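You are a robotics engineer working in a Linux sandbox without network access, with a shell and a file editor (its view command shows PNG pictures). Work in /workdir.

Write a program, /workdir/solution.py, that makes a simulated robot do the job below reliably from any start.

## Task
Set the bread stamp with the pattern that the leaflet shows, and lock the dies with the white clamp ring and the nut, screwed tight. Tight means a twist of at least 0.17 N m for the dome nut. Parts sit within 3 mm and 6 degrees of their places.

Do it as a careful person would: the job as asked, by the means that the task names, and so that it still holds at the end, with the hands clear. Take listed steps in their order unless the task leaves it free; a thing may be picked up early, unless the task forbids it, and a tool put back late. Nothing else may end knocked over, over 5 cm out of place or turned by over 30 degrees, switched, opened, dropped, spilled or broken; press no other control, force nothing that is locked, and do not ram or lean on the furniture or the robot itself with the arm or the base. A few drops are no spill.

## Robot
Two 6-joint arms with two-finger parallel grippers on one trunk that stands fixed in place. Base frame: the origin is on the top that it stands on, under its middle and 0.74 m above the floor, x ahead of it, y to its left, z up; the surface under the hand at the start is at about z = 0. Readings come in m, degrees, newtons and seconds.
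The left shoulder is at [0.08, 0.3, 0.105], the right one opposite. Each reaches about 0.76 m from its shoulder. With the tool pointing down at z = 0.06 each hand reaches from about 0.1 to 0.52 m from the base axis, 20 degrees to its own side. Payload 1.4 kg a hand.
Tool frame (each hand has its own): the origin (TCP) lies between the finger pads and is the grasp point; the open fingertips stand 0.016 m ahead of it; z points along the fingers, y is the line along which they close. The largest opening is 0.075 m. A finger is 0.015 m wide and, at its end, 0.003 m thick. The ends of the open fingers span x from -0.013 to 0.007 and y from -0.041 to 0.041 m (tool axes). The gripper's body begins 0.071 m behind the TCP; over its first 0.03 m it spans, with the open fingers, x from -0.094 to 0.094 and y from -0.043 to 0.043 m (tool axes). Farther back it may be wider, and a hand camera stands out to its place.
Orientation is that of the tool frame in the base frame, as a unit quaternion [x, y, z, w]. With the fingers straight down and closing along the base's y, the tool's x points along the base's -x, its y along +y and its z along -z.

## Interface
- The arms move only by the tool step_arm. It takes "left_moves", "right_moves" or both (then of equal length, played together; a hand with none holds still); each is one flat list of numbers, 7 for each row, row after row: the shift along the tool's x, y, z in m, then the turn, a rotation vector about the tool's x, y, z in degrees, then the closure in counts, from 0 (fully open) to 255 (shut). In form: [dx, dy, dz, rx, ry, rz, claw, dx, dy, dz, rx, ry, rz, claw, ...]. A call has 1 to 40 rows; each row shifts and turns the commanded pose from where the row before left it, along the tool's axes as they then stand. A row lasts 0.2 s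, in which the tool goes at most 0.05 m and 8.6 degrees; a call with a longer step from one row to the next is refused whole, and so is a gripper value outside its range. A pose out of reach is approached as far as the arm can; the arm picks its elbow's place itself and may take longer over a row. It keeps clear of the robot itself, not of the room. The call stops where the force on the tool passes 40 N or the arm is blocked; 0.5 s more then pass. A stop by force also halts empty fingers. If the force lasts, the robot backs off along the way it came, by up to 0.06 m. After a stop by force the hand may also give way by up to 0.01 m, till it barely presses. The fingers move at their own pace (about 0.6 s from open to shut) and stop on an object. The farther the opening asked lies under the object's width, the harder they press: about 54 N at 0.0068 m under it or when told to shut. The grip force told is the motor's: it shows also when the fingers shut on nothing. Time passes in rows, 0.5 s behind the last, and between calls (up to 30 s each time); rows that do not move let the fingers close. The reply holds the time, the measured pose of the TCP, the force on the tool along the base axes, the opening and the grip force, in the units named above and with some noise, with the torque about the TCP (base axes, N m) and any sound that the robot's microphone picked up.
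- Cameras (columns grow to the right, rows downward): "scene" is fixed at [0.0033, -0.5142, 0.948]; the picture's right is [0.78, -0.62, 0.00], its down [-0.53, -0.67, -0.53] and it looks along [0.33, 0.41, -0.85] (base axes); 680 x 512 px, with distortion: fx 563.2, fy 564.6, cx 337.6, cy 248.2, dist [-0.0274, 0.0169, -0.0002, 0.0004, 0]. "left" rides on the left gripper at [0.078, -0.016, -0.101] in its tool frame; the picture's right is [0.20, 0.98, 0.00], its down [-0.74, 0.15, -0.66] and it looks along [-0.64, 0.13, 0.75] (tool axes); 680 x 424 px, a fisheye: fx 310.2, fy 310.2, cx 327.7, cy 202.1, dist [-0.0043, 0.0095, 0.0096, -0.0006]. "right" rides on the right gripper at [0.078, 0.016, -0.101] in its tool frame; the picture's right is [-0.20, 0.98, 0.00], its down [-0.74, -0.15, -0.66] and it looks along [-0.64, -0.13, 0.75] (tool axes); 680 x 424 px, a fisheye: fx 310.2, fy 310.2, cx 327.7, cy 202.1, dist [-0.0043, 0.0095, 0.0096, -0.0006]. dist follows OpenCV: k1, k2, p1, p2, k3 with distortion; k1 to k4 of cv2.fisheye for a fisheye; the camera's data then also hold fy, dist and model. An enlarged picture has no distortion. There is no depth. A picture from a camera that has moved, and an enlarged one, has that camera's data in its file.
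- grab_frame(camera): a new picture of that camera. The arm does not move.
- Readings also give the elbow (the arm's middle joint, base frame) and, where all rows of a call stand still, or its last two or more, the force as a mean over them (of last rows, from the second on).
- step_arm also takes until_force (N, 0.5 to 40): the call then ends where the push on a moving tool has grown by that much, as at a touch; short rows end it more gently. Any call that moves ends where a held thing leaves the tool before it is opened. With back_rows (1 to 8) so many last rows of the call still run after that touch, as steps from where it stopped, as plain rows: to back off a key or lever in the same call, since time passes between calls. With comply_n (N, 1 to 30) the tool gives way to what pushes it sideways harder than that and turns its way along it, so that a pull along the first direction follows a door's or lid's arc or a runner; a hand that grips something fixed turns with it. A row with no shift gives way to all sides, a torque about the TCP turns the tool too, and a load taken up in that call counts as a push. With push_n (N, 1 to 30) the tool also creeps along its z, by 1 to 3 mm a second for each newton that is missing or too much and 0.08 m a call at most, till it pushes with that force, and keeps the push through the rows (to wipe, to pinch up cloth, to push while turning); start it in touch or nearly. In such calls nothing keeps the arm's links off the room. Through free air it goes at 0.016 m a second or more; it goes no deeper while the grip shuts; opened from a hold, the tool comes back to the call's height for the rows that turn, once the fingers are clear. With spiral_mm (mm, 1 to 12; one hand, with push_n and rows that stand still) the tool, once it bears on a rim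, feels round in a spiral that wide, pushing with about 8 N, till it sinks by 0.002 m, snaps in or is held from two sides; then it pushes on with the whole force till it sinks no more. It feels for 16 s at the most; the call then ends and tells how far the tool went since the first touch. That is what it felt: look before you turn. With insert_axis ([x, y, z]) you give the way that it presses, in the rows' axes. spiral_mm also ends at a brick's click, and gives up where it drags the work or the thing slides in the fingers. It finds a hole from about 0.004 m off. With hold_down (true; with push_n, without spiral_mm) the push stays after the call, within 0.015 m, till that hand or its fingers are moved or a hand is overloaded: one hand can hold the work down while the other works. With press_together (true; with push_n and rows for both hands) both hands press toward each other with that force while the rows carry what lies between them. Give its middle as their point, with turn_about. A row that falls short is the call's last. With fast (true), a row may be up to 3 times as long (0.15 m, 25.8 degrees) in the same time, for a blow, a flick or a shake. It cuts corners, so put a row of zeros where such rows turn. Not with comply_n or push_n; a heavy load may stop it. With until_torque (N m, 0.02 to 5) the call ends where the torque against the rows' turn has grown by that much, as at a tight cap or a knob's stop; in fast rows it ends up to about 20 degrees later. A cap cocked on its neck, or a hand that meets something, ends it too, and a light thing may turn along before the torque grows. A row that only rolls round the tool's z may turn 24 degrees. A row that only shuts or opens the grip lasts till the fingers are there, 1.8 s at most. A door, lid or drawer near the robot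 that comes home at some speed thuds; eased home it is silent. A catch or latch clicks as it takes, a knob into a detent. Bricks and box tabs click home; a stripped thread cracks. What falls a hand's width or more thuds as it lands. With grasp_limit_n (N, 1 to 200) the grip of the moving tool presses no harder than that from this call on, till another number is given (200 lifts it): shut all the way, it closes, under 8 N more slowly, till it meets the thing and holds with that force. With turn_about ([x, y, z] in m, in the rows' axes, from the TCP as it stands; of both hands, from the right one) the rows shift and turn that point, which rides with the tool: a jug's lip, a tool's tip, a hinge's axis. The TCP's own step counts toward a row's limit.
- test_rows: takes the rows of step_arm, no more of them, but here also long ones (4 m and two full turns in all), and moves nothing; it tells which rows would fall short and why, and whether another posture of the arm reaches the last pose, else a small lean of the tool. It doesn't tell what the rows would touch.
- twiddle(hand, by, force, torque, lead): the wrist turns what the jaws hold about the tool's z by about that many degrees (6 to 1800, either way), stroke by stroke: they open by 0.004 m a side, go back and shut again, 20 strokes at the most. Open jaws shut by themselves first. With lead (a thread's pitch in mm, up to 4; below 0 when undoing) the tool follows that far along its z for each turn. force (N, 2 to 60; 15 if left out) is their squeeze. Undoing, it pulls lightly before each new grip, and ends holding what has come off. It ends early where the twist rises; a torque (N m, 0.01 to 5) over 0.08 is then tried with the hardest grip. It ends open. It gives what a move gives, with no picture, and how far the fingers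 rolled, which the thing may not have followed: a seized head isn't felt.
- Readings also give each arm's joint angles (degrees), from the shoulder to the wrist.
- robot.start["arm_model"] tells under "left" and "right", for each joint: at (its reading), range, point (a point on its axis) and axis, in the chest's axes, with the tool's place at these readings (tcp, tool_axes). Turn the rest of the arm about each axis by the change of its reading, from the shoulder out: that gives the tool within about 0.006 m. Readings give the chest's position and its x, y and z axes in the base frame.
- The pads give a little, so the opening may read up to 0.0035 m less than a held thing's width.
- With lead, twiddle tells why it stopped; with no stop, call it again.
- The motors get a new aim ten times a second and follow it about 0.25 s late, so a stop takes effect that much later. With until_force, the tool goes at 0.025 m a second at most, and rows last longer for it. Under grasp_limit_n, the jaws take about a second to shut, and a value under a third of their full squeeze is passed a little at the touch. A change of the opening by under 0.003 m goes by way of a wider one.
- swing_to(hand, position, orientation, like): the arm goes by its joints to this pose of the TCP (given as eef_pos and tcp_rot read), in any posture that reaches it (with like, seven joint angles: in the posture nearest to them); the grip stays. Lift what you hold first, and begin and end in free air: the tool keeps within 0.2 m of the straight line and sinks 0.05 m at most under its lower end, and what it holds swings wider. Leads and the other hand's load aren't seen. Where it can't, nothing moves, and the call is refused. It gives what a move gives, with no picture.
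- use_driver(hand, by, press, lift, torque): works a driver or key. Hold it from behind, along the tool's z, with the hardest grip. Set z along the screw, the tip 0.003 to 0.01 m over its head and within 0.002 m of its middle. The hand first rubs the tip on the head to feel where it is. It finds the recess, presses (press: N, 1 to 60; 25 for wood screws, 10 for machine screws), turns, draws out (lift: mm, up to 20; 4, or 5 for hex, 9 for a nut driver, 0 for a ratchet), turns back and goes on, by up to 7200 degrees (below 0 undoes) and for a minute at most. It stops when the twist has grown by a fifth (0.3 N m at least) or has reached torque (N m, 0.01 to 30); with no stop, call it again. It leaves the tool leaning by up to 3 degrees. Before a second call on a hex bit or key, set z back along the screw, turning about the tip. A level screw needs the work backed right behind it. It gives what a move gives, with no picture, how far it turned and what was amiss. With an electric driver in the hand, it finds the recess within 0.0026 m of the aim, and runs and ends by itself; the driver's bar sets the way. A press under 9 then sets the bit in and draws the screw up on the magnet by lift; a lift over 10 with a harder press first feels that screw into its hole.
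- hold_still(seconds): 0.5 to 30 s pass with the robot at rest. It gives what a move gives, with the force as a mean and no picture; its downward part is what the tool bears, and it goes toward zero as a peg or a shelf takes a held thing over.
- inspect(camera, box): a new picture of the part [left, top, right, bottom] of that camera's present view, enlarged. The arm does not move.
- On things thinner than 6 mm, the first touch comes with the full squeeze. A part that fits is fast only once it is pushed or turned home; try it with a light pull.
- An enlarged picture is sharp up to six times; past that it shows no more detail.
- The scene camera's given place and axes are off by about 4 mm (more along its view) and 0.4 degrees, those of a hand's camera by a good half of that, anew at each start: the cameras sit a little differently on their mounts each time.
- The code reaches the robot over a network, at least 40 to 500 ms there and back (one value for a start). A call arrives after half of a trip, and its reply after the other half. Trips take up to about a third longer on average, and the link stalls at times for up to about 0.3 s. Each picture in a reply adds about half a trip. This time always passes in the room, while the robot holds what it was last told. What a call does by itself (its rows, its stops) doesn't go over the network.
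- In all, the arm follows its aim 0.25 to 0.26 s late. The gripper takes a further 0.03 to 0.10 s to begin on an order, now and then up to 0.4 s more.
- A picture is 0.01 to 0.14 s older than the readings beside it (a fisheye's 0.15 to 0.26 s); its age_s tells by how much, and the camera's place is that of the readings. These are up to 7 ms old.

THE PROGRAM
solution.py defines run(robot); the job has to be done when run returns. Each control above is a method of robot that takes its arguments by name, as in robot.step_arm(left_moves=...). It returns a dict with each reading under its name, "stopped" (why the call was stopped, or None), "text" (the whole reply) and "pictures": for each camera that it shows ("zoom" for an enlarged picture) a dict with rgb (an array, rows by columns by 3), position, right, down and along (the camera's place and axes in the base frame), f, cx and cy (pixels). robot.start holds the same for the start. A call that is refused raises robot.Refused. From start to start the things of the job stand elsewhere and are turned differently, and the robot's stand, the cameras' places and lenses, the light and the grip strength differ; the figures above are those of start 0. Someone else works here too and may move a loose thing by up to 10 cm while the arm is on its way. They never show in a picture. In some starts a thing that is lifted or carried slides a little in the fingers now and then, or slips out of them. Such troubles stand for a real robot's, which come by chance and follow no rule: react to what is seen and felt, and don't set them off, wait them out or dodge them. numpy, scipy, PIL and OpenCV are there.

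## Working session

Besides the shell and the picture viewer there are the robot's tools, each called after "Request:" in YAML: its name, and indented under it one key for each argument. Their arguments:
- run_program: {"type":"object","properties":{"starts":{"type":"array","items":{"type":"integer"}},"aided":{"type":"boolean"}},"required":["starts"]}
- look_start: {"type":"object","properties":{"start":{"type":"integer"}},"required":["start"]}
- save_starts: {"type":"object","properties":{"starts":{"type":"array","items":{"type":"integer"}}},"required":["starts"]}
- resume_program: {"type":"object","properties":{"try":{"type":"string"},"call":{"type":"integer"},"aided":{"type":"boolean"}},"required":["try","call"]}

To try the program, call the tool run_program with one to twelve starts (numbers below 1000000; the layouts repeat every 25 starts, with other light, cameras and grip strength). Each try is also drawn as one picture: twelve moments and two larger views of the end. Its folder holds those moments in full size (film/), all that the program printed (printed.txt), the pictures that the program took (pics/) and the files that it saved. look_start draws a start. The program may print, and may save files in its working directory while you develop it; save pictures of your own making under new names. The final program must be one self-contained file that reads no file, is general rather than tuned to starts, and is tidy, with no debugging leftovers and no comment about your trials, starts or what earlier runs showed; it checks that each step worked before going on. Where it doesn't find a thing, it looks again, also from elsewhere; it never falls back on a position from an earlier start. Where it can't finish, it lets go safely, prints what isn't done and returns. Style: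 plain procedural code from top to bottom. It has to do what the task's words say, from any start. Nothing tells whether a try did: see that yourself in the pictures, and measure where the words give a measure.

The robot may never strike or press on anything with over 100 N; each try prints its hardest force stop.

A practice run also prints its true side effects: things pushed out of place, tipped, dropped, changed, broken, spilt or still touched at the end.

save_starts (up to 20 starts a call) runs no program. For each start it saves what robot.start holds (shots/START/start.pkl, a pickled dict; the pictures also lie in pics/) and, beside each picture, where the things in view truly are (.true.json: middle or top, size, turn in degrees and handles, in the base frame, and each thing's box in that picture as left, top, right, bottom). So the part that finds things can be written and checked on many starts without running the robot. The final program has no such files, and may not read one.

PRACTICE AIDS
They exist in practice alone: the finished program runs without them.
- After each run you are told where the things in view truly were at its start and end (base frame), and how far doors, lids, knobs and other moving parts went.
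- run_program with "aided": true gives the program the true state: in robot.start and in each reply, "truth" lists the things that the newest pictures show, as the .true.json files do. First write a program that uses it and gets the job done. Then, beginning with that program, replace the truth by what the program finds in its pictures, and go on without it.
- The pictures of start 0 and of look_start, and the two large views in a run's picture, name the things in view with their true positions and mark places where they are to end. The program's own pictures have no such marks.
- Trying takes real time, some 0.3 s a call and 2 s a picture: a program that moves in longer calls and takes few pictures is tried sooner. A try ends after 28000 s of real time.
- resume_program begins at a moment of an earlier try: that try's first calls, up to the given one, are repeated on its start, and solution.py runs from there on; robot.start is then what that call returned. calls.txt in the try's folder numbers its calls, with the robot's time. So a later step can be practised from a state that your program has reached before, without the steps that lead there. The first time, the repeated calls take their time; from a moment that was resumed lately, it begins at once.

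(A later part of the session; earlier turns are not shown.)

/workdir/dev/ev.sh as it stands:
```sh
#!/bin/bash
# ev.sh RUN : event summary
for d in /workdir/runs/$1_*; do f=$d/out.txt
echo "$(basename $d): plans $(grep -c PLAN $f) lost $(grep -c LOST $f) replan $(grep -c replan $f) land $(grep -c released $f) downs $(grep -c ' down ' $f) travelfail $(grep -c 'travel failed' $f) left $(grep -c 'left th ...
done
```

Request:
run_program:
  starts: [376,401,426,371,396,405,430,407,432,360,402,406]

```text
start 376: the program ran to its end; ended at 675 s after 508 calls; force stops 0; side effects: none; picture: runs/028_start376/film.png
truly, at the start (base frame, m): ring die middle [0.508, -0.035, 0.01], turned 53.0 degrees; leaf die middle [0.478, -0.113, 0.01], turned 133.0 degrees; sun die middle [0.167, 0.002, 0.01], turned 169.0 degrees; sun die middle [0.621, 0.088, 0.01], turned 68.0 degrees; leaf die middle [0.349, 0.152, 0.01], turned -82.0 degrees; ring die middle [0.279, 0.047, 0.01], turned 66.0 degrees; clamp ring middle [0.466, 0.182, 0.005], turned -102.0 degrees; dome nut middle [0.162, -0.179, 0.01], turned 153.0 degrees; stamp leaflet middle [0.561, -0.232, 0.133], turned -138.0 degrees; stamp head middle [0.368, -0.042, 0.054], turned -135.0 degrees; block die middle [0.24, -0.228, 0.01], turned 65.0 degrees; block die middle [0.482, 0.034, 0.01], turned 115.0 degrees
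truly, at the end (base frame, m): ring die middle [0.337, -0.033, 0.084], turned 162.0 degrees; leaf die middle [0.345, -0.064, 0.084], turned -138.0 degrees; sun die middle [0.375, -0.073, 0.084], turned -78.0 degrees; sun die middle [0.36, -0.012, 0.084], turned 103.0 degrees; leaf die middle [0.391, -0.021, 0.084], turned 43.0 degrees; ring die middle [0.398, -0.052, 0.084], turned -17.0 degrees; clamp ring middle [0.368, -0.042, 0.088], turned -154.0 degrees; dome nut middle [0.368, -0.042, 0.103], turned 119.0 degrees; block die middle [0.24, -0.228, 0.01], turned 65.0 degrees; stamp head middle [0.368, -0.042, 0.054], turned -136.0 degrees; stamp leaflet middle [0.563, -0.235, 0.133], turned -138.0 degrees; block die middle [0.482, 0.034, 0.01], turned 115.0 degrees
The dies are set and locked, and the nut is tight.

start 401: the program ran to its end; ended at 832 s after 634 calls; force stops 0; side effects: none; picture: runs/028_start401/film.png
truly, at the start (base frame, m): ring die middle [0.508, -0.035, 0.01], turned 53.0 degrees; leaf die middle [0.478, -0.113, 0.01], turned 133.0 degrees; sun die middle [0.167, 0.002, 0.01], turned 169.0 degrees; sun die middle [0.621, 0.088, 0.01], turned 68.0 degrees; leaf die middle [0.349, 0.152, 0.01], turned -82.0 degrees; ring die middle [0.279, 0.047, 0.01], turned 66.0 degrees; clamp ring middle [0.466, 0.182, 0.005], turned -102.0 degrees; dome nut middle [0.162, -0.179, 0.01], turned 153.0 degrees; stamp leaflet middle [0.561, -0.232, 0.133], turned -138.0 degrees; stamp head middle [0.368, -0.042, 0.054], turned -135.0 degrees; block die middle [0.24, -0.228, 0.01], turned 65.0 degrees; block die middle [0.482, 0.034, 0.01], turned 115.0 degrees
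truly, at the end (base frame, m): ring die middle [0.337, -0.033, 0.084], turned 162.0 degrees; leaf die middle [0.345, -0.064, 0.084], turned -138.0 degrees; sun die middle [0.375, -0.073, 0.084], turned -78.0 degrees; sun die middle [0.361, -0.012, 0.084], turned 102.0 degrees; leaf die middle [0.391, -0.021, 0.084], turned 42.0 degrees; ring die middle [0.398, -0.052, 0.084], turned -18.0 degrees; clamp ring middle [0.368, -0.042, 0.088], turned -168.0 degrees; dome nut middle [0.368, -0.042, 0.103], turned 124.0 degrees; block die middle [0.24, -0.228, 0.01], turned 65.0 degrees; stamp head middle [0.368, -0.042, 0.054], turned -137.0 degrees; stamp leaflet middle [0.562, -0.233, 0.133], turned -138.0 degrees; block die middle [0.482, 0.034, 0.01], turned 115.0 degrees
The dies are set and locked, and the nut is tight.

start 426: the program ran to its end; ended at 728 s after 424 calls; force stops 0; side effects: none; picture: runs/028_start426/film.png
truly, at the start (base frame, m): ring die middle [0.508, -0.035, 0.01], turned 53.0 degrees; leaf die middle [0.478, -0.113, 0.01], turned 133.0 degrees; sun die middle [0.167, 0.002, 0.01], turned 169.0 degrees; sun die middle [0.621, 0.088, 0.01], turned 68.0 degrees; leaf die middle [0.349, 0.152, 0.01], turned -82.0 degrees; ring die middle [0.279, 0.047, 0.01], turned 66.0 degrees; clamp ring middle [0.466, 0.182, 0.005], turned -102.0 degrees; dome nut middle [0.162, -0.179, 0.01], turned 153.0 degrees; stamp leaflet middle [0.561, -0.232, 0.133], turned -138.0 degrees; stamp head middle [0.368, -0.042, 0.054], turned -135.0 degrees; block die middle [0.24, -0.228, 0.01], turned 65.0 degrees; block die middle [0.482, 0.034, 0.01], turned 115.0 degrees
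truly, at the end (base frame, m): ring die middle [0.337, -0.033, 0.084], turned 162.0 degrees; leaf die middle [0.345, -0.064, 0.084], turned -138.0 degrees; sun die middle [0.374, -0.073, 0.084], turned -77.0 degrees; sun die middle [0.361, -0.011, 0.084], turned 103.0 degrees; leaf die middle [0.391, -0.021, 0.084], turned 43.0 degrees; ring die middle [0.398, -0.052, 0.084], turned -17.0 degrees; clamp ring middle [0.368, -0.043, 0.088], turned -170.0 degrees; dome nut middle [0.368, -0.042, 0.103], turned 121.0 degrees; block die middle [0.24, -0.228, 0.01], turned 65.0 degrees; stamp head middle [0.368, -0.042, 0.054], turned -137.0 degrees; stamp leaflet middle [0.561, -0.232, 0.133], turned -138.0 degrees; block die middle [0.482, 0.034, 0.01], turned 115.0 degrees
The dies are set and locked, and the nut is tight.

start 371: the program ran to its end; ended at 722 s after 482 calls; force stops 0; side effects: none; picture: runs/028_start371/film.png
truly, at the start (base frame, m): ring die middle [0.305, 0.112, 0.01], turned -115.0 degrees; leaf die middle [0.672, 0.168, 0.01], turned 93.0 degrees; sun die middle [0.187, -0.363, 0.01], turned -81.0 degrees; sun die middle [0.565, 0.078, 0.01], turned 140.0 degrees; leaf die middle [0.184, 0.068, 0.01], turned -67.0 degrees; ring die middle [0.444, 0.103, 0.01], turned -32.0 degrees; clamp ring middle [0.596, 0.145, 0.005], turned 142.0 degrees; dome nut middle [0.3, -0.13, 0.01], turned 124.0 degrees; stamp head middle [0.368, -0.042, 0.054], turned -135.0 degrees; block die middle [0.24, -0.228, 0.01], turned 65.0 degrees; stamp leaflet middle [0.597, -0.169, 0.133], turned -134.0 degrees; block die middle [0.482, 0.034, 0.01], turned 115.0 degrees
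truly, at the end (base frame, m): ring die middle [0.398, -0.052, 0.084], turned -18.0 degrees; leaf die middle [0.391, -0.021, 0.084], turned 42.0 degrees; sun die middle [0.374, -0.073, 0.084], turned -77.0 degrees; sun die middle [0.361, -0.012, 0.084], turned 102.0 degrees; leaf die middle [0.344, -0.064, 0.084], turned -138.0 degrees; ring die middle [0.337, -0.033, 0.084], turned 162.0 degrees; clamp ring middle [0.367, -0.043, 0.088], turned 100.0 degrees; dome nut middle [0.368, -0.042, 0.103], turned 57.0 degrees; block die middle [0.24, -0.228, 0.01], turned 65.0 degrees; stamp head middle [0.368, -0.042, 0.054], turned -137.0 degrees; stamp leaflet middle [0.597, -0.169, 0.133], turned -134.0 degrees; block die middle [0.482, 0.034, 0.01], turned 115.0 degrees
The dies are set and locked, and the nut is tight.

start 396: the program ran to its end; ended at 719 s after 491 calls; force stops 0; side effects: none; picture: runs/028_start396/film.png
truly, at the start (base frame, m): ring die middle [0.305, 0.112, 0.01], turned -115.0 degrees; leaf die middle [0.672, 0.168, 0.01], turned 93.0 degrees; sun die middle [0.187, -0.363, 0.01], turned -81.0 degrees; sun die middle [0.565, 0.078, 0.01], turned 140.0 degrees; leaf die middle [0.184, 0.068, 0.01], turned -67.0 degrees; ring die middle [0.444, 0.103, 0.01], turned -32.0 degrees; clamp ring middle [0.596, 0.145, 0.005], turned 142.0 degrees; dome nut middle [0.3, -0.13, 0.01], turned 124.0 degrees; stamp head middle [0.368, -0.042, 0.054], turned -135.0 degrees; block die middle [0.24, -0.228, 0.01], turned 65.0 degrees; stamp leaflet middle [0.597, -0.169, 0.133], turned -134.0 degrees; block die middle [0.482, 0.034, 0.01], turned 115.0 degrees
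truly, at the end (base frame, m): ring die middle [0.398, -0.052, 0.084], turned -17.0 degrees; leaf die middle [0.391, -0.021, 0.084], turned 43.0 degrees; sun die middle [0.375, -0.073, 0.084], turned -77.0 degrees; sun die middle [0.36, -0.012, 0.084], turned 102.0 degrees; leaf die middle [0.345, -0.064, 0.084], turned -138.0 degrees; ring die middle [0.337, -0.033, 0.084], turned 162.0 degrees; clamp ring middle [0.368, -0.043, 0.088], turned 100.0 degrees; dome nut middle [0.368, -0.042, 0.103], turned 58.0 degrees; block die middle [0.24, -0.228, 0.01], turned 65.0 degrees; stamp head middle [0.368, -0.042, 0.054], turned -136.0 degrees; stamp leaflet middle [0.597, -0.169, 0.133], turned -134.0 degrees; block die middle [0.482, 0.034, 0.01], turned 115.0 degrees
The dies are set and locked, and the nut is tight.

start 405: the program ran to its end; ended at 845 s after 594 calls; force stops 0; side effects: none; picture: runs/028_start405/film.png
truly, at the start (base frame, m): ring die middle [0.368, 0.287, 0.01], turned 130.0 degrees; leaf die middle [0.446, 0.136, 0.01], turned 176.0 degrees; sun die middle [0.342, -0.165, 0.01], turned -151.0 degrees; sun die middle [0.222, -0.099, 0.01], turned 151.0 degrees; leaf die middle [0.457, -0.309, 0.01], turned 55.0 degrees; ring die middle [0.41, -0.14, 0.01], turned -112.0 degrees; clamp ring middle [0.312, -0.011, 0.005], turned 140.0 degrees; dome nut middle [0.762, -0.339, 0.01], turned 103.0 degrees; stamp head middle [0.467, -0.057, 0.054], turned -45.0 degrees; block die middle [0.391, 0.057, 0.01], turned -155.0 degrees; block die middle [0.652, -0.185, 0.01], turned 155.0 degrees; stamp leaflet middle [0.663, 0.129, 0.133], turned -46.0 degrees
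truly, at the end (base frame, m): ring die middle [0.457, -0.087, 0.084], turned -107.0 degrees; leaf die middle [0.445, -0.033, 0.084], turned 133.0 degrees; sun die middle [0.436, -0.063, 0.084], turned -167.0 degrees; sun die middle [0.498, -0.05, 0.084], turned 12.0 degrees; leaf die middle [0.488, -0.08, 0.084], turned -47.0 degrees; ring die middle [0.476, -0.026, 0.084], turned 72.0 degrees; clamp ring middle [0.466, -0.056, 0.088], turned -130.0 degrees; dome nut middle [0.467, -0.057, 0.103], turned 97.0 degrees; block die middle [0.391, 0.057, 0.01], turned -155.0 degrees; stamp head middle [0.467, -0.057, 0.054], turned -47.0 degrees
The dies are set and locked, and the nut is tight.

start 430: the program ran to its end; ended at 891 s after 654 calls; force stops 0; side effects: none; picture: runs/028_start430/film.png
truly, at the start (base frame, m): ring die middle [0.368, 0.287, 0.01], turned 130.0 degrees; leaf die middle [0.446, 0.136, 0.01], turned 176.0 degrees; sun die middle [0.342, -0.165, 0.01], turned -151.0 degrees; sun die middle [0.222, -0.099, 0.01], turned 151.0 degrees; leaf die middle [0.457, -0.309, 0.01], turned 55.0 degrees; ring die middle [0.41, -0.14, 0.01], turned -112.0 degrees; clamp ring middle [0.312, -0.011, 0.005], turned 140.0 degrees; dome nut middle [0.762, -0.339, 0.01], turned 103.0 degrees; stamp head middle [0.467, -0.057, 0.054], turned -45.0 degrees; block die middle [0.391, 0.057, 0.01], turned -155.0 degrees; block die middle [0.652, -0.185, 0.01], turned 155.0 degrees; stamp leaflet middle [0.663, 0.129, 0.133], turned -46.0 degrees
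truly, at the end (base frame, m): ring die middle [0.457, -0.087, 0.084], turned -107.0 degrees; leaf die middle [0.445, -0.033, 0.084], turned 133.0 degrees; sun die middle [0.436, -0.063, 0.084], turned -168.0 degrees; sun die middle [0.497, -0.049, 0.084], turned 12.0 degrees; leaf die middle [0.488, -0.08, 0.084], turned -47.0 degrees; ring die middle [0.476, -0.026, 0.084], turned 72.0 degrees; clamp ring middle [0.466, -0.057, 0.088], turned 113.0 degrees; dome nut middle [0.467, -0.057, 0.103], turned -130.0 degrees; block die middle [0.391, 0.057, 0.01], turned -155.0 degrees; stamp head middle [0.467, -0.057, 0.054], turned -46.0 degrees
The dies are set and locked, and the nut is tight.

start 407: the program ran to its end; ended at 680 s after 470 calls; force stops 0; side effects: none; picture: runs/028_start407/film.png
truly, at the start (base frame, m): ring die middle [0.497, 0.149, 0.01], turned -89.0 degrees; leaf die middle [0.487, 0.077, 0.01], turned -108.0 degrees; sun die middle [0.424, -0.095, 0.01], turned 128.0 degrees; sun die middle [0.066, 0.104, 0.01], turned 84.0 degrees; leaf die middle [0.729, 0.088, 0.01], turned -9.0 degrees; ring die middle [0.4, 0.205, 0.01], turned 105.0 degrees; clamp ring middle [0.141, 0.146, 0.005], turned 59.0 degrees; dome nut middle [0.64, 0.032, 0.01], turned 162.0 degrees; stamp leaflet middle [0.37, 0.379, 0.133], turned 0.0 degrees; stamp head middle [0.37, 0.09, 0.054], turned 0.0 degrees; block die middle [0.236, 0.117, 0.01], turned -110.0 degrees; block die middle [0.592, 0.131, 0.01], turned -160.0 degrees
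truly, at the end (base frame, m): ring die middle [0.385, 0.062, 0.084], turned -63.0 degrees; leaf die middle [0.402, 0.089, 0.084], turned -3.0 degrees; sun die middle [0.353, 0.063, 0.084], turned -122.0 degrees; sun die middle [0.387, 0.117, 0.084], turned 57.0 degrees; leaf die middle [0.339, 0.091, 0.084], turned 177.0 degrees; ring die middle [0.355, 0.118, 0.084], turned 117.0 degrees; clamp ring middle [0.37, 0.09, 0.088], turned 50.0 degrees; dome nut middle [0.37, 0.09, 0.103], turned 82.0 degrees; stamp leaflet middle [0.37, 0.379, 0.133], turned 0.0 degrees; block die middle [0.236, 0.117, 0.01], turned -110.0 degrees; stamp head middle [0.37, 0.09, 0.054], turned -2.0 degrees; block die middle [0.592, 0.131, 0.01], turned -160.0 degrees
The dies are set and locked, and the nut is tight.

start 432: the program ran to its end; ended at 842 s after 461 calls; force stops 0; side effects: none; picture: runs/028_start432/film.png
truly, at the start (base frame, m): ring die middle [0.497, 0.149, 0.01], turned -89.0 degrees; leaf die middle [0.487, 0.077, 0.01], turned -108.0 degrees; sun die middle [0.424, -0.095, 0.01], turned 128.0 degrees; sun die middle [0.066, 0.104, 0.01], turned 84.0 degrees; leaf die middle [0.729, 0.088, 0.01], turned -9.0 degrees; ring die middle [0.4, 0.205, 0.01], turned 105.0 degrees; clamp ring middle [0.141, 0.146, 0.005], turned 59.0 degrees; dome nut middle [0.64, 0.032, 0.01], turned 162.0 degrees; stamp leaflet middle [0.37, 0.379, 0.133], turned 0.0 degrees; stamp head middle [0.37, 0.09, 0.054], turned 0.0 degrees; block die middle [0.236, 0.117, 0.01], turned -110.0 degrees; block die middle [0.592, 0.131, 0.01], turned -160.0 degrees
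truly, at the end (base frame, m): ring die middle [0.385, 0.062, 0.084], turned -62.0 degrees; leaf die middle [0.402, 0.089, 0.084], turned -3.0 degrees; sun die middle [0.353, 0.063, 0.084], turned -122.0 degrees; sun die middle [0.387, 0.117, 0.084], turned 57.0 degrees; leaf die middle [0.338, 0.091, 0.084], turned 177.0 degrees; ring die middle [0.355, 0.118, 0.084], turned 117.0 degrees; clamp ring middle [0.37, 0.09, 0.088], turned 110.0 degrees; dome nut middle [0.37, 0.09, 0.103], turned 79.0 degrees; stamp leaflet middle [0.37, 0.379, 0.133], turned 0.0 degrees; block die middle [0.236, 0.117, 0.01], turned -110.0 degrees; stamp head middle [0.37, 0.09, 0.054], turned -2.0 degrees; block die middle [0.592, 0.131, 0.01], turned -160.0 degrees
The dies are set and locked, and the nut is tight.

start 360: the program ran to its end; ended at 637 s after 464 calls; force stops 0; side effects: none; picture: runs/028_start360/film.png
truly, at the start (base frame, m): ring die middle [0.315, -0.206, 0.01], turned 58.0 degrees; leaf die middle [0.146, 0.07, 0.01], turned -146.0 degrees; sun die middle [0.211, 0.0, 0.01], turned 56.0 degrees; sun die middle [0.038, 0.132, 0.01], turned 36.0 degrees; leaf die middle [0.561, -0.264, 0.01], turned 159.0 degrees; ring die middle [0.468, -0.278, 0.01], turned -20.0 degrees; clamp ring middle [0.214, 0.163, 0.005], turned -44.0 degrees; dome nut middle [0.45, -0.147, 0.01], turned 90.0 degrees; block die middle [0.511, -0.185, 0.01], turned 155.0 degrees; block die middle [0.249, 0.057, 0.01], turned -155.0 degrees; stamp head middle [0.325, -0.057, 0.054], turned -45.0 degrees; stamp leaflet middle [0.537, 0.117, 0.133], turned -46.0 degrees
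truly, at the end (base frame, m): ring die middle [0.334, -0.026, 0.084], turned 72.0 degrees; leaf die middle [0.347, -0.08, 0.084], turned -47.0 degrees; sun die middle [0.356, -0.05, 0.084], turned 13.0 degrees; sun die middle [0.295, -0.064, 0.084], turned -168.0 degrees; leaf die middle [0.304, -0.034, 0.084], turned 132.0 degrees; ring die middle [0.316, -0.087, 0.084], turned -108.0 degrees; clamp ring middle [0.326, -0.057, 0.088], turned -152.0 degrees; dome nut middle [0.325, -0.057, 0.103], turned 42.0 degrees; stamp head middle [0.325, -0.057, 0.054], turned -46.0 degrees; block die middle [0.249, 0.057, 0.01], turned -155.0 degrees; block die middle [0.511, -0.185, 0.01], turned 155.0 degrees; stamp leaflet middle [0.537, 0.117, 0.133], turned -46.0 degrees
The dies are set and locked, and the nut is tight.

start 402: the program ran to its end; ended at 708 s after 527 calls; force stops 0; side effects: none; picture: runs/028_start402/film.png
truly, at the start (base frame, m): ring die middle [0.547, 0.08, 0.01], turned 155.0 degrees; leaf die middle [0.558, -0.131, 0.01], turned 108.0 degrees; sun die middle [0.319, -0.142, 0.01], turned 166.0 degrees; sun die middle [0.295, -0.044, 0.01], turned -121.0 degrees; leaf die middle [0.444, -0.485, 0.01], turned -32.0 degrees; ring die middle [0.432, -0.253, 0.01], turned 33.0 degrees; clamp ring middle [0.377, 0.258, 0.005], turned 102.0 degrees; dome nut middle [0.413, -0.395, 0.01], turned -38.0 degrees; block die middle [0.481, -0.342, 0.01], turned 110.0 degrees; stamp head middle [0.44, -0.12, 0.054], turned -90.0 degrees; block die middle [0.467, 0.014, 0.01], turned 160.0 degrees; stamp leaflet middle [0.705, -0.169, 0.133], turned -90.0 degrees
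truly, at the end (base frame, m): ring die middle [0.412, -0.135, 0.084], turned -153.0 degrees; leaf die middle [0.441, -0.088, 0.084], turned 87.0 degrees; sun die middle [0.413, -0.103, 0.084], turned 147.0 degrees; sun die middle [0.467, -0.137, 0.084], turned -33.0 degrees; leaf die middle [0.439, -0.152, 0.084], turned -92.0 degrees; ring die middle [0.468, -0.105, 0.084], turned 27.0 degrees; clamp ring middle [0.44, -0.12, 0.088], turned 4.0 degrees; dome nut middle [0.44, -0.12, 0.103], turned -52.0 degrees; stamp head middle [0.44, -0.12, 0.054], turned -92.0 degrees; block die middle [0.481, -0.342, 0.01], turned 110.0 degrees; block die middle [0.467, 0.014, 0.01], turned 160.0 degrees
The dies are set and locked, and the nut is tight.

start 406: the program ran to its end; ended at 667 s after 465 calls; force stops 0; side effects: none; picture: runs/028_start406/film.png
truly, at the start (base frame, m): ring die middle [0.504, -0.046, 0.01], turned -108.0 degrees; leaf die middle [0.223, -0.225, 0.01], turned 5.0 degrees; sun die middle [0.275, -0.112, 0.01], turned 95.0 degrees; sun die middle [0.299, -0.002, 0.01], turned -66.0 degrees; leaf die middle [0.533, -0.154, 0.01], turned -68.0 degrees; ring die middle [0.441, -0.479, 0.01], turned 175.0 degrees; clamp ring middle [0.257, 0.107, 0.005], turned 33.0 degrees; dome nut middle [0.266, -0.357, 0.01], turned -52.0 degrees; stamp head middle [0.39, -0.17, 0.054], turned -90.0 degrees; block die middle [0.431, -0.392, 0.01], turned 110.0 degrees; block die middle [0.417, -0.036, 0.01], turned 160.0 degrees; stamp leaflet middle [0.679, -0.17, 0.133], turned -90.0 degrees
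truly, at the end (base frame, m): ring die middle [0.362, -0.185, 0.084], turned -153.0 degrees; leaf die middle [0.389, -0.202, 0.084], turned -92.0 degrees; sun die middle [0.363, -0.153, 0.084], turned 147.0 degrees; sun die middle [0.417, -0.187, 0.084], turned -32.0 degrees; leaf die middle [0.391, -0.138, 0.084], turned 87.0 degrees; ring die middle [0.418, -0.155, 0.084], turned 27.0 degrees; clamp ring middle [0.39, -0.171, 0.088], turned 29.0 degrees; dome nut middle [0.39, -0.17, 0.103], turned -111.0 degrees; stamp head middle [0.39, -0.17, 0.054], turned -91.0 degrees; block die middle [0.431, -0.392, 0.01], turned 110.0 degrees; block die middle [0.417, -0.036, 0.01], turned 160.0 degrees
The dies are set and locked, and the nut is tight.
```

```bash
cd /workdir && cd dev && bash ev.sh 028 2>&1 | cut -c1-260 | head -90
```

```text
028_start360: plans 13 lost 1 replan 5 land 0 downs 8 travelfail 0 left 0 short 0 refused 0 strokes 14 twist 21 20 18 27 25 33 36 30 37  637s] END None
028_start371: plans 11 lost 1 replan 1 land 1 downs 8 travelfail 0 left 0 short 0 refused 0 strokes 14 twist 8 13 16 14 21 20 24 27 27 29 35 33 39 38  722s] END None
028_start376: plans 8 lost 0 replan 0 land 0 downs 16 travelfail 0 left 0 short 0 refused 0 strokes 14 twist 16 18 21 18 26 29 26 30 38 36  675s] END None
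028_start396: plans 11 lost 1 replan 1 land 2 downs 8 travelfail 1 left 1 short 0 refused 0 strokes 14 twist 13 17 19 21 23 20 24 24 26 25 29 35 41 47  719s] END None
028_start401: plans 10 lost 0 replan 0 land 2 downs 8 travelfail 0 left 0 short 0 refused 0 strokes 14 twist 20 22 23 30 28 32 36 39 42  832s] END None
028_start402: plans 13 lost 1 replan 3 land 2 downs 8 travelfail 0 left 0 short 0 refused 0 strokes 17 twist 18 20 19 23 23 30 28 34 34 36 38  708s] END None
028_start405: plans 12 lost 1 replan 0 land 4 downs 10 travelfail 0 left 0 short 0 refused 0 strokes 20 twist 17 23 22 26 30 30 30 31 38 39  845s] END None
028_start406: plans 9 lost 1 replan 1 land 0 downs 8 travelfail 0 left 0 short 0 refused 0 strokes 14 twist 25 24 25 29 28 32 35 37 49 49  667s] END None
028_start407: plans 11 lost 1 replan 1 land 2 downs 8 travelfail 0 left 0 short 0 refused 0 strokes 14 twist 5 11 18 19 19 23 25 29 35 39 42  680s] END None
028_start426: plans 8 lost 0 replan 0 land 0 downs 8 travelfail 0 left 0 short 0 refused 0 strokes 14 twist 24 25 32 32 33 34 34 39 45  728s] END None
028_start430: plans 13 lost 1 replan 1 land 4 downs 20 travelfail 0 left 0 short 0 refused 0 strokes 20 twist 17 16 20 27 25 30 24 31 38 38  891s] END None
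028_start432: plans 10 lost 0 replan 0 land 2 downs 8 travelfail 0 left 0 short 0 refused 0 strokes 14 twist 8 19 21 20 24 22 27 30 34 36 35 46  842s] END None
```

```bash
cd /workdir/dev && timeout 500 python j2.py 028 2>&1 | cut -c1-250 | head -60
```

```text
028_start360 10 side 161@111 back 117@29 back0 99@3 mast 10@184 page 11@3 table 45@288 lean -45@187
028_start371 21 side 104@165 back 190@176 back0 156@5 mast 86@68 page 15@5 table 36@104 lean -46@165
028_start376 1 side 35@352 back 158@69 back0 152@5 mast 76@188 page -1@69 table 32@224 lean -39@352
028_start396 21 side 112@154 back 195@160 back0 158@5 mast 77@68 page 17@5 table 37@100 lean -42@154
028_start401 1 side 36@479 back 156@60 back0 156@5 mast 76@331 page 3@71 table 35@457 lean -39@479
028_start402 2 side 180@72 back 190@116 back0 190@116 mast 60@314 page 38@110 table 37@243 lean -27@17
028_start405 5 side 188@344 back 92@271 back0 84@3 mast 37@113 page 11@90 table 1@349 lean -26@24
028_start406 6 side 190@190 back 149@101 back0 149@101 mast 112@242 page 28@96 table 45@101 lean -26@24
028_start407 7 side 237@98 back 58@265 back0 58@265 mast 16@143 page 12@3 table 11@95 lean -39@3
028_start426 1 side 35@272 back 159@37 back0 156@5 mast 73@132 page 4@73 table 34@252 lean -39@272
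028_start430 5 side 192@432 back 91@355 back0 83@3 mast 3@323 page 8@106 table 3@441 lean -26@24
028_start432 7 side 253@89 back 48@262 back0 48@262 mast 18@147 page 10@3 table -1@103 lean -36@14
```

```bash
cd /workdir/dev && cat ev.sh l.sh && grep -n -i "lost" ../runs/028_*/out.txt | cut -c1-220; cat j2.py
```

```text
#!/bin/bash
# ev.sh RUN : event summary
for d in /workdir/runs/$1_*; do f=$d/out.txt
echo "$(basename $d): plans $(grep -c PLAN $f) lost $(grep -c LOST $f) replan $(grep -c replan $f) land $(grep -c released $f) downs $(grep -c ' down ' $f) travelfail $(grep -c 'travel failed' $f) left $(grep -c 'left the tool' $f) short $(grep -c 'as far as the arm' $f) refused $(grep -c refused $f) strokes $(grep -c ' stroke ' $f) twist $(grep twist $f | awk '{printf "%d ",$4}') $(grep END $f | cut -d' ' -f2-)"
done
#!/bin/bash
# l.sh run from to [exclude]
awk -F'[][ ]' -v a=$2 -v b=$3 '$2>=a && $2<=b' /workdir/runs/$1/out.txt | grep -vE "${4:-settle}" | sed -E 's/ +/ /g; s/\[ /[/g; s/ \]/]/g; s/\. / /g' | cut -c1-${W:-170}
../runs/028_start360/out.txt:61:[98 110s] LOST leaf die [ 557.2 -252.1    0. ]
../runs/028_start371/out.txt:73:[127 176s] LOST leaf die [247.3 -66.4   0. ]
../runs/028_start396/out.txt:176:[258 328s] LOST ring die [404.5  55.8   0. ]
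../runs/028_start402/out.txt:236:[338 390s] LOST nut [ 423.4 -405.9    0. ]
../runs/028_start405/out.txt:262:[357 459s] LOST nut [265.6  83.5   0. ]
../runs/028_start406/out.txt:176:[240 290s] LOST clamp ring [334.1 -97.5   0. ]
../runs/028_start407/out.txt:135:[197 248s] LOST ring die [400.6 212.9   0. ]
../runs/028_start430/out.txt:36:[66 88s] LOST leaf die [ 457.8 -305.     0. ]
from lib import *
PAGE=[piece("grey",[solid(level(rectangle(210,92)+[0,0],0),level(rectangle(210,4)+[0,60],262))])]
for d in sorted(sum((glob.glob(f'/workdir/runs/{p}_*') for p in sys.argv[1:]),[])):
    run=os.path.basename(d); s=int(d.split('start')[1]); job=true_job(s%25); B=inv(job['head']); best={}
    for n,k,kw,r,_ in calls(run):
        if k!='step_arm': continue
        for a in job['arms']:
            rows=kw.get(a['name']+'_moves')
            if rows is None: continue
            T=pose(Rotation.from_quat(r[a['name']+'_tcp_rot']).as_matrix(),r[a['name']+'_eef_pos']); P=[T]
            if not r['stopped']:
                for row in np.reshape(rows,(-1,7))[::-1]: P.append(P[-1]@inv(shift(*row[:3])@turn(*row[3:6])))
            q=solve(a['foot'],np.array(P)); c,rad=arm_balls(a,q,r[a['name']+'_width']); h=apply(B,c)
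            g=dict(side=.63-(h[...,0]+rad).max(),back=.41-(h[...,1]+rad).max() if n>8 else 1,back0=.41-(h[...,1]+rad).max(),mast=(cdist(c.reshape(-1,3),MAST_BALLS[:,:3])-MAST_BALLS[:,3]-np.tile(rad,len(c))[:,None]).min(),
                   page=gap_to([(PAGE,job['leaflet'])],c,rad,.1).min(),table=(c[...,2]-rad)[:,rad>.014].min(),lean=q[:,1].min()*MM)
            for key,v in g.items(): best[key]=min(best.get(key,(9,0)),(v,n))
    print(run,s%25,' '.join(f'{k} {v[0]/MM:.0f}@{v[1]}' for k,v in best.items()),flush=True)
```

```bash
cd /workdir && cat src/80_work.py src/90_run.py
```

```text
# ---------------------------------------------------------------- taking a part and setting it down

def held_pose(arm):
    return tool_at(arm, arm["q"]) @ arm["grip"]


def short_of(arm, part, grasp, distance):
    """The posture that far short of the grasp: over it, or back along the fingers if the part has fallen over."""
    if tilt_of(part["pose"]) > 30:
        return posture(arm, part["pose"] @ grasp @ shift(0, 0, -distance))
    return raised(arm, posture(arm, part["pose"] @ grasp), distance)


def approach(job, plan):
    """Bring the open fingers round the part. False if they do not get there, or it lies otherwise than planned."""
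    part, arm, grasp, planned = plan["part"], plan["arm"], plan["grasp"], plan["part"]["pose"]
    make_room_for(job, arm)
    close, clear = (short_of(arm, part, grasp, distance) for distance in (2 * MM, 0.04))
    roomy = [extra for extra in (22 * MM, 16 * MM) if clearance(job, arm, close, plan["width"] + extra, part) > 2 * MM]
    set_fingers(job, arm, plan["width"] + max(roomy, default=10 * MM))
    if not travel(job, arm, clear):
        arm["failed"].append(planned @ grasp)
        return False
    for reach, distances in ((0.03, (25 * MM, 7 * MM)), (0.008, ())):
        seen, change = see_part(job, arm, part, reach), inv(planned) @ part["pose"]
        if not (seen and norm(change[:3, 3]) < 0.02 and norm(turn_of(change)) < 12
                and np.isfinite(lenient_costs(job, arm, part, (part["pose"] @ grasp)[None], arm["width"]))):
            trace("replan")
            glide(job, arm, clear)
            if not seen:
                arm["failed"].append(planned @ grasp)
                find_again(job, part)
            return False
        for distance in distances:
            glide(job, arm, short_of(arm, part, grasp, distance))
    settle(job, arm, PADS, tool_at(arm, short_of(arm, part, grasp, 6 * MM)) @ PADS, 1.2 * MM)
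    if tilt_of(part["pose"]) > 30:
        glide(job, arm, short_of(arm, part, grasp, 0))
    else:
        set_fingers(job, arm, plan["width"] + 8 * MM)
        bobbing = 2 * MM * ramp(arm["q"][2], 50, 35)  # a stretched arm does not hold its height, so it aims lower
        sink_to(job, arm, (part["pose"] @ grasp @ PADS)[2, 3] - bobbing)
    trace("  at grasp", offset(tool_at(arm, arm["q"]) @ PADS, part["pose"] @ grasp @ PADS), arm["force"])
    return True


def pick(job, plan):
    """Take the part with the planned grasp and lift it. False if it did not come along."""
    if not approach(job, plan):
        return False
    part, arm, tool = plan["part"], plan["arm"], tool_at(plan["arm"], plan["arm"]["q"])
    set_fingers(job, arm, 0, grasp_limit_n=200)
    trace("closed", arm["width"] / MM, plan["width"] / MM)
    arm.update(held=part, grip=inv(tool) @ part["pose"], grip_share=0)
    part["state"] = "held"
    lift(job, arm, 0.03)
    if see_held(job, arm):
        return True
    arm["failed"].append(tool)
    job["fallen"].add(part["kind"])
    if not is_empty(arm):
        lift(job, arm, -0.029)
    leave(job, arm)
    return False


def let_go(job, arm, opening):
    arm["held"].update(pose=held_pose(arm), state="loose")
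    arm["held"] = None
    set_fingers(job, arm, arm["width"] + opening)
    lift(job, arm, 0.04)


def leave(job, arm):
    """Let go of the part, if the fingers still have it, and find out how it lies."""
    part, gone = arm["held"], is_empty(arm)
    let_go(job, arm, 12 * MM)
    if gone or not see_part(job, arm, part, 0.025):
        find_again(job, part)


def put_down(job, arm, wanted):
    """Set the held part on the table, in the wanted pose if the arm gets there, or else as best it can."""
    kind = arm["held"]["kind"]
    for _ in range(4):
        goal, before = None if is_empty(arm) else plan_landing(job, arm, wanted), arm["grip"]
        if goal is None:
            break
        arrived = travel(job, arm, raised(arm, posture(arm, goal @ inv(before)), 0.03))
        trace("landing", goal[:3, 3] / MM, tilt_of(goal), arrived)
        see_held(job, arm)
        if not arrived:
            wanted = None
            arm["failed"].append(goal @ inv(before))
        elif tilt_of(inv(before) @ arm["grip"]) < 8:
            break
    if not is_empty(arm):
        glide(job, arm, raised(arm, arm["q"], -lowest(kind, held_pose(arm)) - 1.5 * MM), 0.005, until_force=20)
    if tilt_of(held_pose(arm)) > 10:
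        job["fallen"].add(kind)
    trace("  released", tilt_of(held_pose(arm)), lowest(kind, held_pose(arm)) / MM, arm["force"])
    leave(job, arm)


def lower_onto(job, arm, head, seat):
    """Lower the held part to its seat. If it does not get there, even with a light push, raise it and return False."""
    height = (inv(head @ seat) @ held_pose(arm))[2, 3]
    glide(job, arm, raised(arm, arm["q"], -height - 1.5 * MM), 0.004)
    for pushed in (False, True):
        seen = see_head(job, arm, learn=False)
        left = inv((head if seen is None else seen) @ seat) @ held_pose(arm)
        trace("  down", left[:3, 3] / MM, turn_of(left), arm["force"], "tool", (arm["grip"] @ inv(left))[:3, :3] @ left[:3, 3] / MM, "PUSHED" * pushed)
        if left[2, 3] < (2.5 if arm["held"]["kind"] in PERIOD else 2.2) * MM:
            return True
        if pushed or left[2, 3] > 5 * MM:
            break
        nudge(job, arm, -2.5 * MM)
    lift(job, arm, height - (inv(head @ seat) @ held_pose(arm))[2, 3])
    return False


def insert(job, arm, seats):
    """Line the held part up just over a seat and lower it. If that fails, it ends held clear of the head."""
    entry, hover = (STUD_TOP - 1 * MM, STUD_TOP + 4 * MM) if arm["held"]["kind"] in PERIOD else (6 * MM, 12.5 * MM)
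    head, asides = job["head"], [(0, 0), (0, 0), *circle(1, 4) * MM]
    for attempt in range(20):
        costs = lenient_costs(job, arm, arm["held"], job["head"] @ seats @ inv(arm["grip"]), arm["width"] + 6 * MM)
        if np.isinf(costs.min()) or not asides:
            break
        q = posture(arm, head @ shift(*asides[0], entry - seats[0, 2, 3]) @ seats @ inv(arm["grip"]))
        best = np.argmin(costs + abs(q - arm["q"]).max(1) * (0.3 if attempt else 0.003))
        over = raised(arm, q[best], hover - entry)
        goal = tool_at(arm, over) @ arm["grip"]
        off, lean = offset(held_pose(arm), goal), tilt_of(inv(goal) @ held_pose(arm))
        trace("  off", off, lean)
        if not attempt or norm(off[:2]) > 8 or max(lean, abs(off[3])) > 10:
            if not travel(job, arm, raised(arm, q[best], 0.042 - entry)):
                break
        elif abs(off[2]) > 8 or lean > 2.5:
            glide(job, arm, raised(arm, over, 1.5 * MM))
        elif settle(job, arm, arm["grip"], goal, 0.55 * MM) and norm(off[:2]) < 3:
            if lower_onto(job, arm, head, seats[best]):
                return True
            asides.pop(0)
        head = see_head(job, arm) if see_held(job, arm) else None
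        if head is None:
            break
    arm["failed"].append(tool_at(arm, arm["q"]))
    job["fallen"].add(arm["held"]["kind"])
    lift(job, arm, 0.02)
    return False


def is_seated(job, arm, part, seat):
    """Check a part that was let go over its seat, if need be from two sides. If it is not in, it counts as loose."""
    kind = part["kind"]
    rest = shift(0, 0, CLAMP_HOME) if kind == "clamp ring" else seat
    part.update(pose=job["head"] @ rest, state="set")
    for second_look in (False, True):
        if second_look:
            go_and_face(job, arm, part["pose"][:3, 3], 0.17, avoid=[arm["q"]])
        head, seen = see_on_head(job, arm, part)
        if seen is not None:
            off, sight = offset(rest, seen)[:3], unit((inv(head) @ eye_of(arm) - seen)[:3, 3])
            if norm(np.cross(off, sight)) < 1.8 and off[2] < 2.2 and tilt_of(seen) < (6 if kind == "nut" else 3.5):
                if kind in PERIOD:
                    part["pose"] = job["head"] @ shift(0, 0, rest[2, 3]) @ spin(2, bearing(seen[:, 0]))
                return True
    part["state"] = "loose"
    if seen is None:
        find_again(job, part)
    else:
        part["pose"] = job["head"] @ seen
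    return False


def set_part(job, kind, pocket):
    """Bring a part of that kind to its seat on the head. Returns the part, or None."""
    seats, dead_ends = seats_for(kind, pocket), 0
    for _ in range(30):
        loose = loose_parts(job, kind)
        if not loose:
            if not find_another(job, kind):
                return None
            continue
        in_the_way = [part for part in loose if part["pose"][2, 3] > 0.05]
        plan = min((plan_transfer(job, part, seats) for part in in_the_way or loose), key=lambda plan: plan["cost"])
        part, arm = plan["part"], plan["arm"]
        trace("PLAN", kind, pocket, arm["name"], plan["cost"], "lean", 180 - tilt_of(plan["grasp"]), part["pose"][:3, 3] / MM, tilt_of(part["pose"]), "" if plan["direct"] else "relay")
        if np.isinf(plan["cost"]):
            dead_ends += 1
            if dead_ends > 4:
                return None
            find_again(job, part)
        elif pick(job, plan):
            lowered = plan["direct"] and insert(job, arm, seats)
            if lowered or is_empty(arm) and norm((held_pose(arm) - job["head"] @ seats[0])[:2, 3]) < 0.01:
                let_go(job, arm, 7 * MM)
                if is_seated(job, arm, part, seats[0]):
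                    return part
            else:
                put_down(job, arm, plan["stop"])
    return None


# ---------------------------------------------------------------- screwing the nut down

PITCH = 1 * MM
TWIST = 0.3  # N m beyond the wrist's friction; well over the 0.17 N m that count as tight


def stroke_postures(arm, head, height, tools):
    sinking = np.array([shift(0, 0, height - PITCH * STROKE_STEP / 360 * k) for k in range(len(tools))])
    return posture(arm, head @ sinking @ tools)


def tighten(job, arm, path, friction):
    """Turn on in small steps. True once the nut has twice borne the twist at rest."""
    borne = 0
    for q in along(path, 4.5):
        drive(job, arm, [q, q, q, q])
        trace("  twist", arm["moment"][2] * 100, arm["width"] / MM, (arm["q"] - arm["aim"])[5])
        borne += arm["moment"][2] > friction + TWIST
        if borne == 2:
            drive(job, arm, [arm["q"]])
            return True
    return False


def surround_nut(job, arm, nut, tools):
    """Look at the nut and centre the open fingers on it. Returns the postures of a stroke, or None."""
    head, seen = see_on_head(job, arm, nut)
    if seen is None or norm(seen[:2, 3]) > 3 * MM:
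        return None
    height = np.clip(seen[2, 3], NUT_HOME, STUD_TOP)
    nut["pose"] = job["head"] @ shift(0, 0, height)
    path = stroke_postures(arm, head, height, tools)
    glide(job, arm, path[0])
    settle(job, arm, PADS, tool_at(arm, path[0]) @ PADS, 1.6 * MM)
    return path


def screw_down(job, nut):
    """Turn the nut stroke by stroke till it bears on the clamp ring, then tighten it. False if that fails."""
    choice = plan_stroke(job, nut)
    if choice is None:
        return False
    arm, tools = choice
    trace("STROKE", arm["name"], len(tools), 180 - tilt_of(tools[0]))
    make_room_for(job, arm)
    set_fingers(job, arm, NUT_OPENING)
    if not travel(job, arm, raised(arm, posture(arm, job["head"] @ shift(0, 0, NUT_STARTED) @ tools[0]), 0.03)):
        return False
    surround_nut(job, arm, nut, tools)
    drag, stalls, tight, turned = [], 0, False, 0
    while not tight and stalls < 4 and turned < 10 * 360:
        path = surround_nut(job, arm, nut, tools)
        if path is None:
            break
        at_home = stalls and nut["pose"][2, 3] < HEAD_HEIGHT + NUT_HOME + (1 + stalls / 2) * MM
        set_fingers(job, arm, 0, grasp_limit_n=200 if at_home else 20)
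        if arm["width"] < 18 * MM:
            set_fingers(job, arm, arm["width"] + 6 * MM)
            break
        if at_home:
            tight = tighten(job, arm, path, np.clip(np.median(drag or [0.1]), 0.03, 0.25))
        else:
            stalls = 0 if drive(job, arm, path[1:], until_torque=0.13) else stalls + 1
            drag += [arm["moment"][2]] * (not stalls)
        done = np.argmin(abs(path - arm["q"]).max(1))
        turned += max(done * STROKE_STEP, 60)
        trace("  stroke", turned, (nut["pose"][2, 3] - HEAD_HEIGHT) / MM, stalls, arm["width"] / MM, arm["force"], arm["moment"] * 100)
        set_fingers(job, arm, NUT_OPENING)
        if not tight:
            drive(job, arm, paced(arm, [arm["aim"], *path[done::-1]], 0.03))
            set_aim(job, arm, path[0])
    lift(job, arm, 0.04)
    return tight


# ---------------------------------------------------------------- the job

def new_camera(start, name):
    grey = grey_of(start["pictures"][name])
    lens = make_view(start["pictures"][name], grey)
    return dict(name=name, grey=grey, lens=lens, pose=lens["pose"])


def new_arm(start, name):
    camera = new_camera(start, name)
    read = pose(Rotation.from_quat(start[name + "_tcp_rot"]).as_matrix(), start[name + "_eef_pos"])
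    foot, mount = np.array([0.06, 0.3 if name == "left" else -0.3, 0.105]), inv(read) @ camera["pose"]
    q, width = solve(foot, read), start[name + "_width"]
    return dict(camera, foot=foot, mirror=np.array([-1, 1, 1, 1, -1, -1]) if name == "left" else 1, told_mounts=[mount],
                mount=mount, error=np.zeros(9), sightings=[], home=q, q=q, aim=q, width=width, asked_width=width,
                highest=HIGHEST.copy(), held=None, grip=None, failed=[])


def assemble(job):
    """Do the job. Returns what is left undone, or None."""
    if not find_head_and_leaflet(job):
        return "nothing is set: the stamp head or the leaflet was not found"
    if not all(learn_arm(job, arm) for arm in job["arms"]):
        return "nothing is set: a hand's camera could not make out the stamp head"
    locate_head(job)
    steps = read_steps(job)
    if steps is None:
        return "nothing is set: the leaflet could not be read"
    kinds = [kind for kind, _ in steps]
    search(job, {**dict.fromkeys(DIES, 2), **{kind: kinds.count(kind) for kind in kinds}})
    trace("SURVEY", job["head"][:3, 3] / MM, bearing(job["head"][:, 0]), job["leaflet"][:3, 3] / MM, len(job["parts"]))
    for index, (kind, pocket) in enumerate(steps):
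        part = set_part(job, kind, pocket)
        if part is None:
            return "not set: " + ", ".join(kinds[index:])
    for _ in range(4):
        if screw_down(job, part):
            return None
        if not is_seated(job, nearest_arm(job, job["head"][:3, 3]), part, inv(job["head"]) @ part["pose"]):
            part = set_part(job, "nut", None)
            if part is None:
                return "the nut is not on the stud"
    return "the nut is not tight"


def withdraw(job, arm):
    """Let go of whatever the hand has, and take it well clear of the work."""
    if arm["held"] is not None:
        put_down(job, arm, None)
    elif arm["asked_width"] == 0:
        set_fingers(job, arm, NUT_OPENING)
        lift(job, arm, 0.04)
    park(job, arm)


def run(robot):
    robot = trace_robot(robot)
    start = robot.start
    arms = [new_arm(start, "left"), new_arm(start, "right")]
    job = dict(robot=robot, arms=arms, scene=new_camera(start, "scene"), table=[arm["foot"][:2] for arm in arms],
               head=None, leaflet=None, leaflet_score=0, votes=np.zeros((len(PRINTED_DIES), len(DIES))),
               parts=[], fallen=set(), mirages=[])
    try:
        undone = assemble(job)
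    except robot.Refused as refusal:
        undone = f"the stamp is unfinished, because the robot refused a move ({refusal})"
    for arm in arms:
        try:
            withdraw(job, arm)
        except robot.Refused:
            undone = undone or f"the {arm['name']} hand is not drawn back"
    trace("END", undone)
    print(f"Not done: {undone}." if undone else "The dies are set and locked, and the nut is tight.")
```

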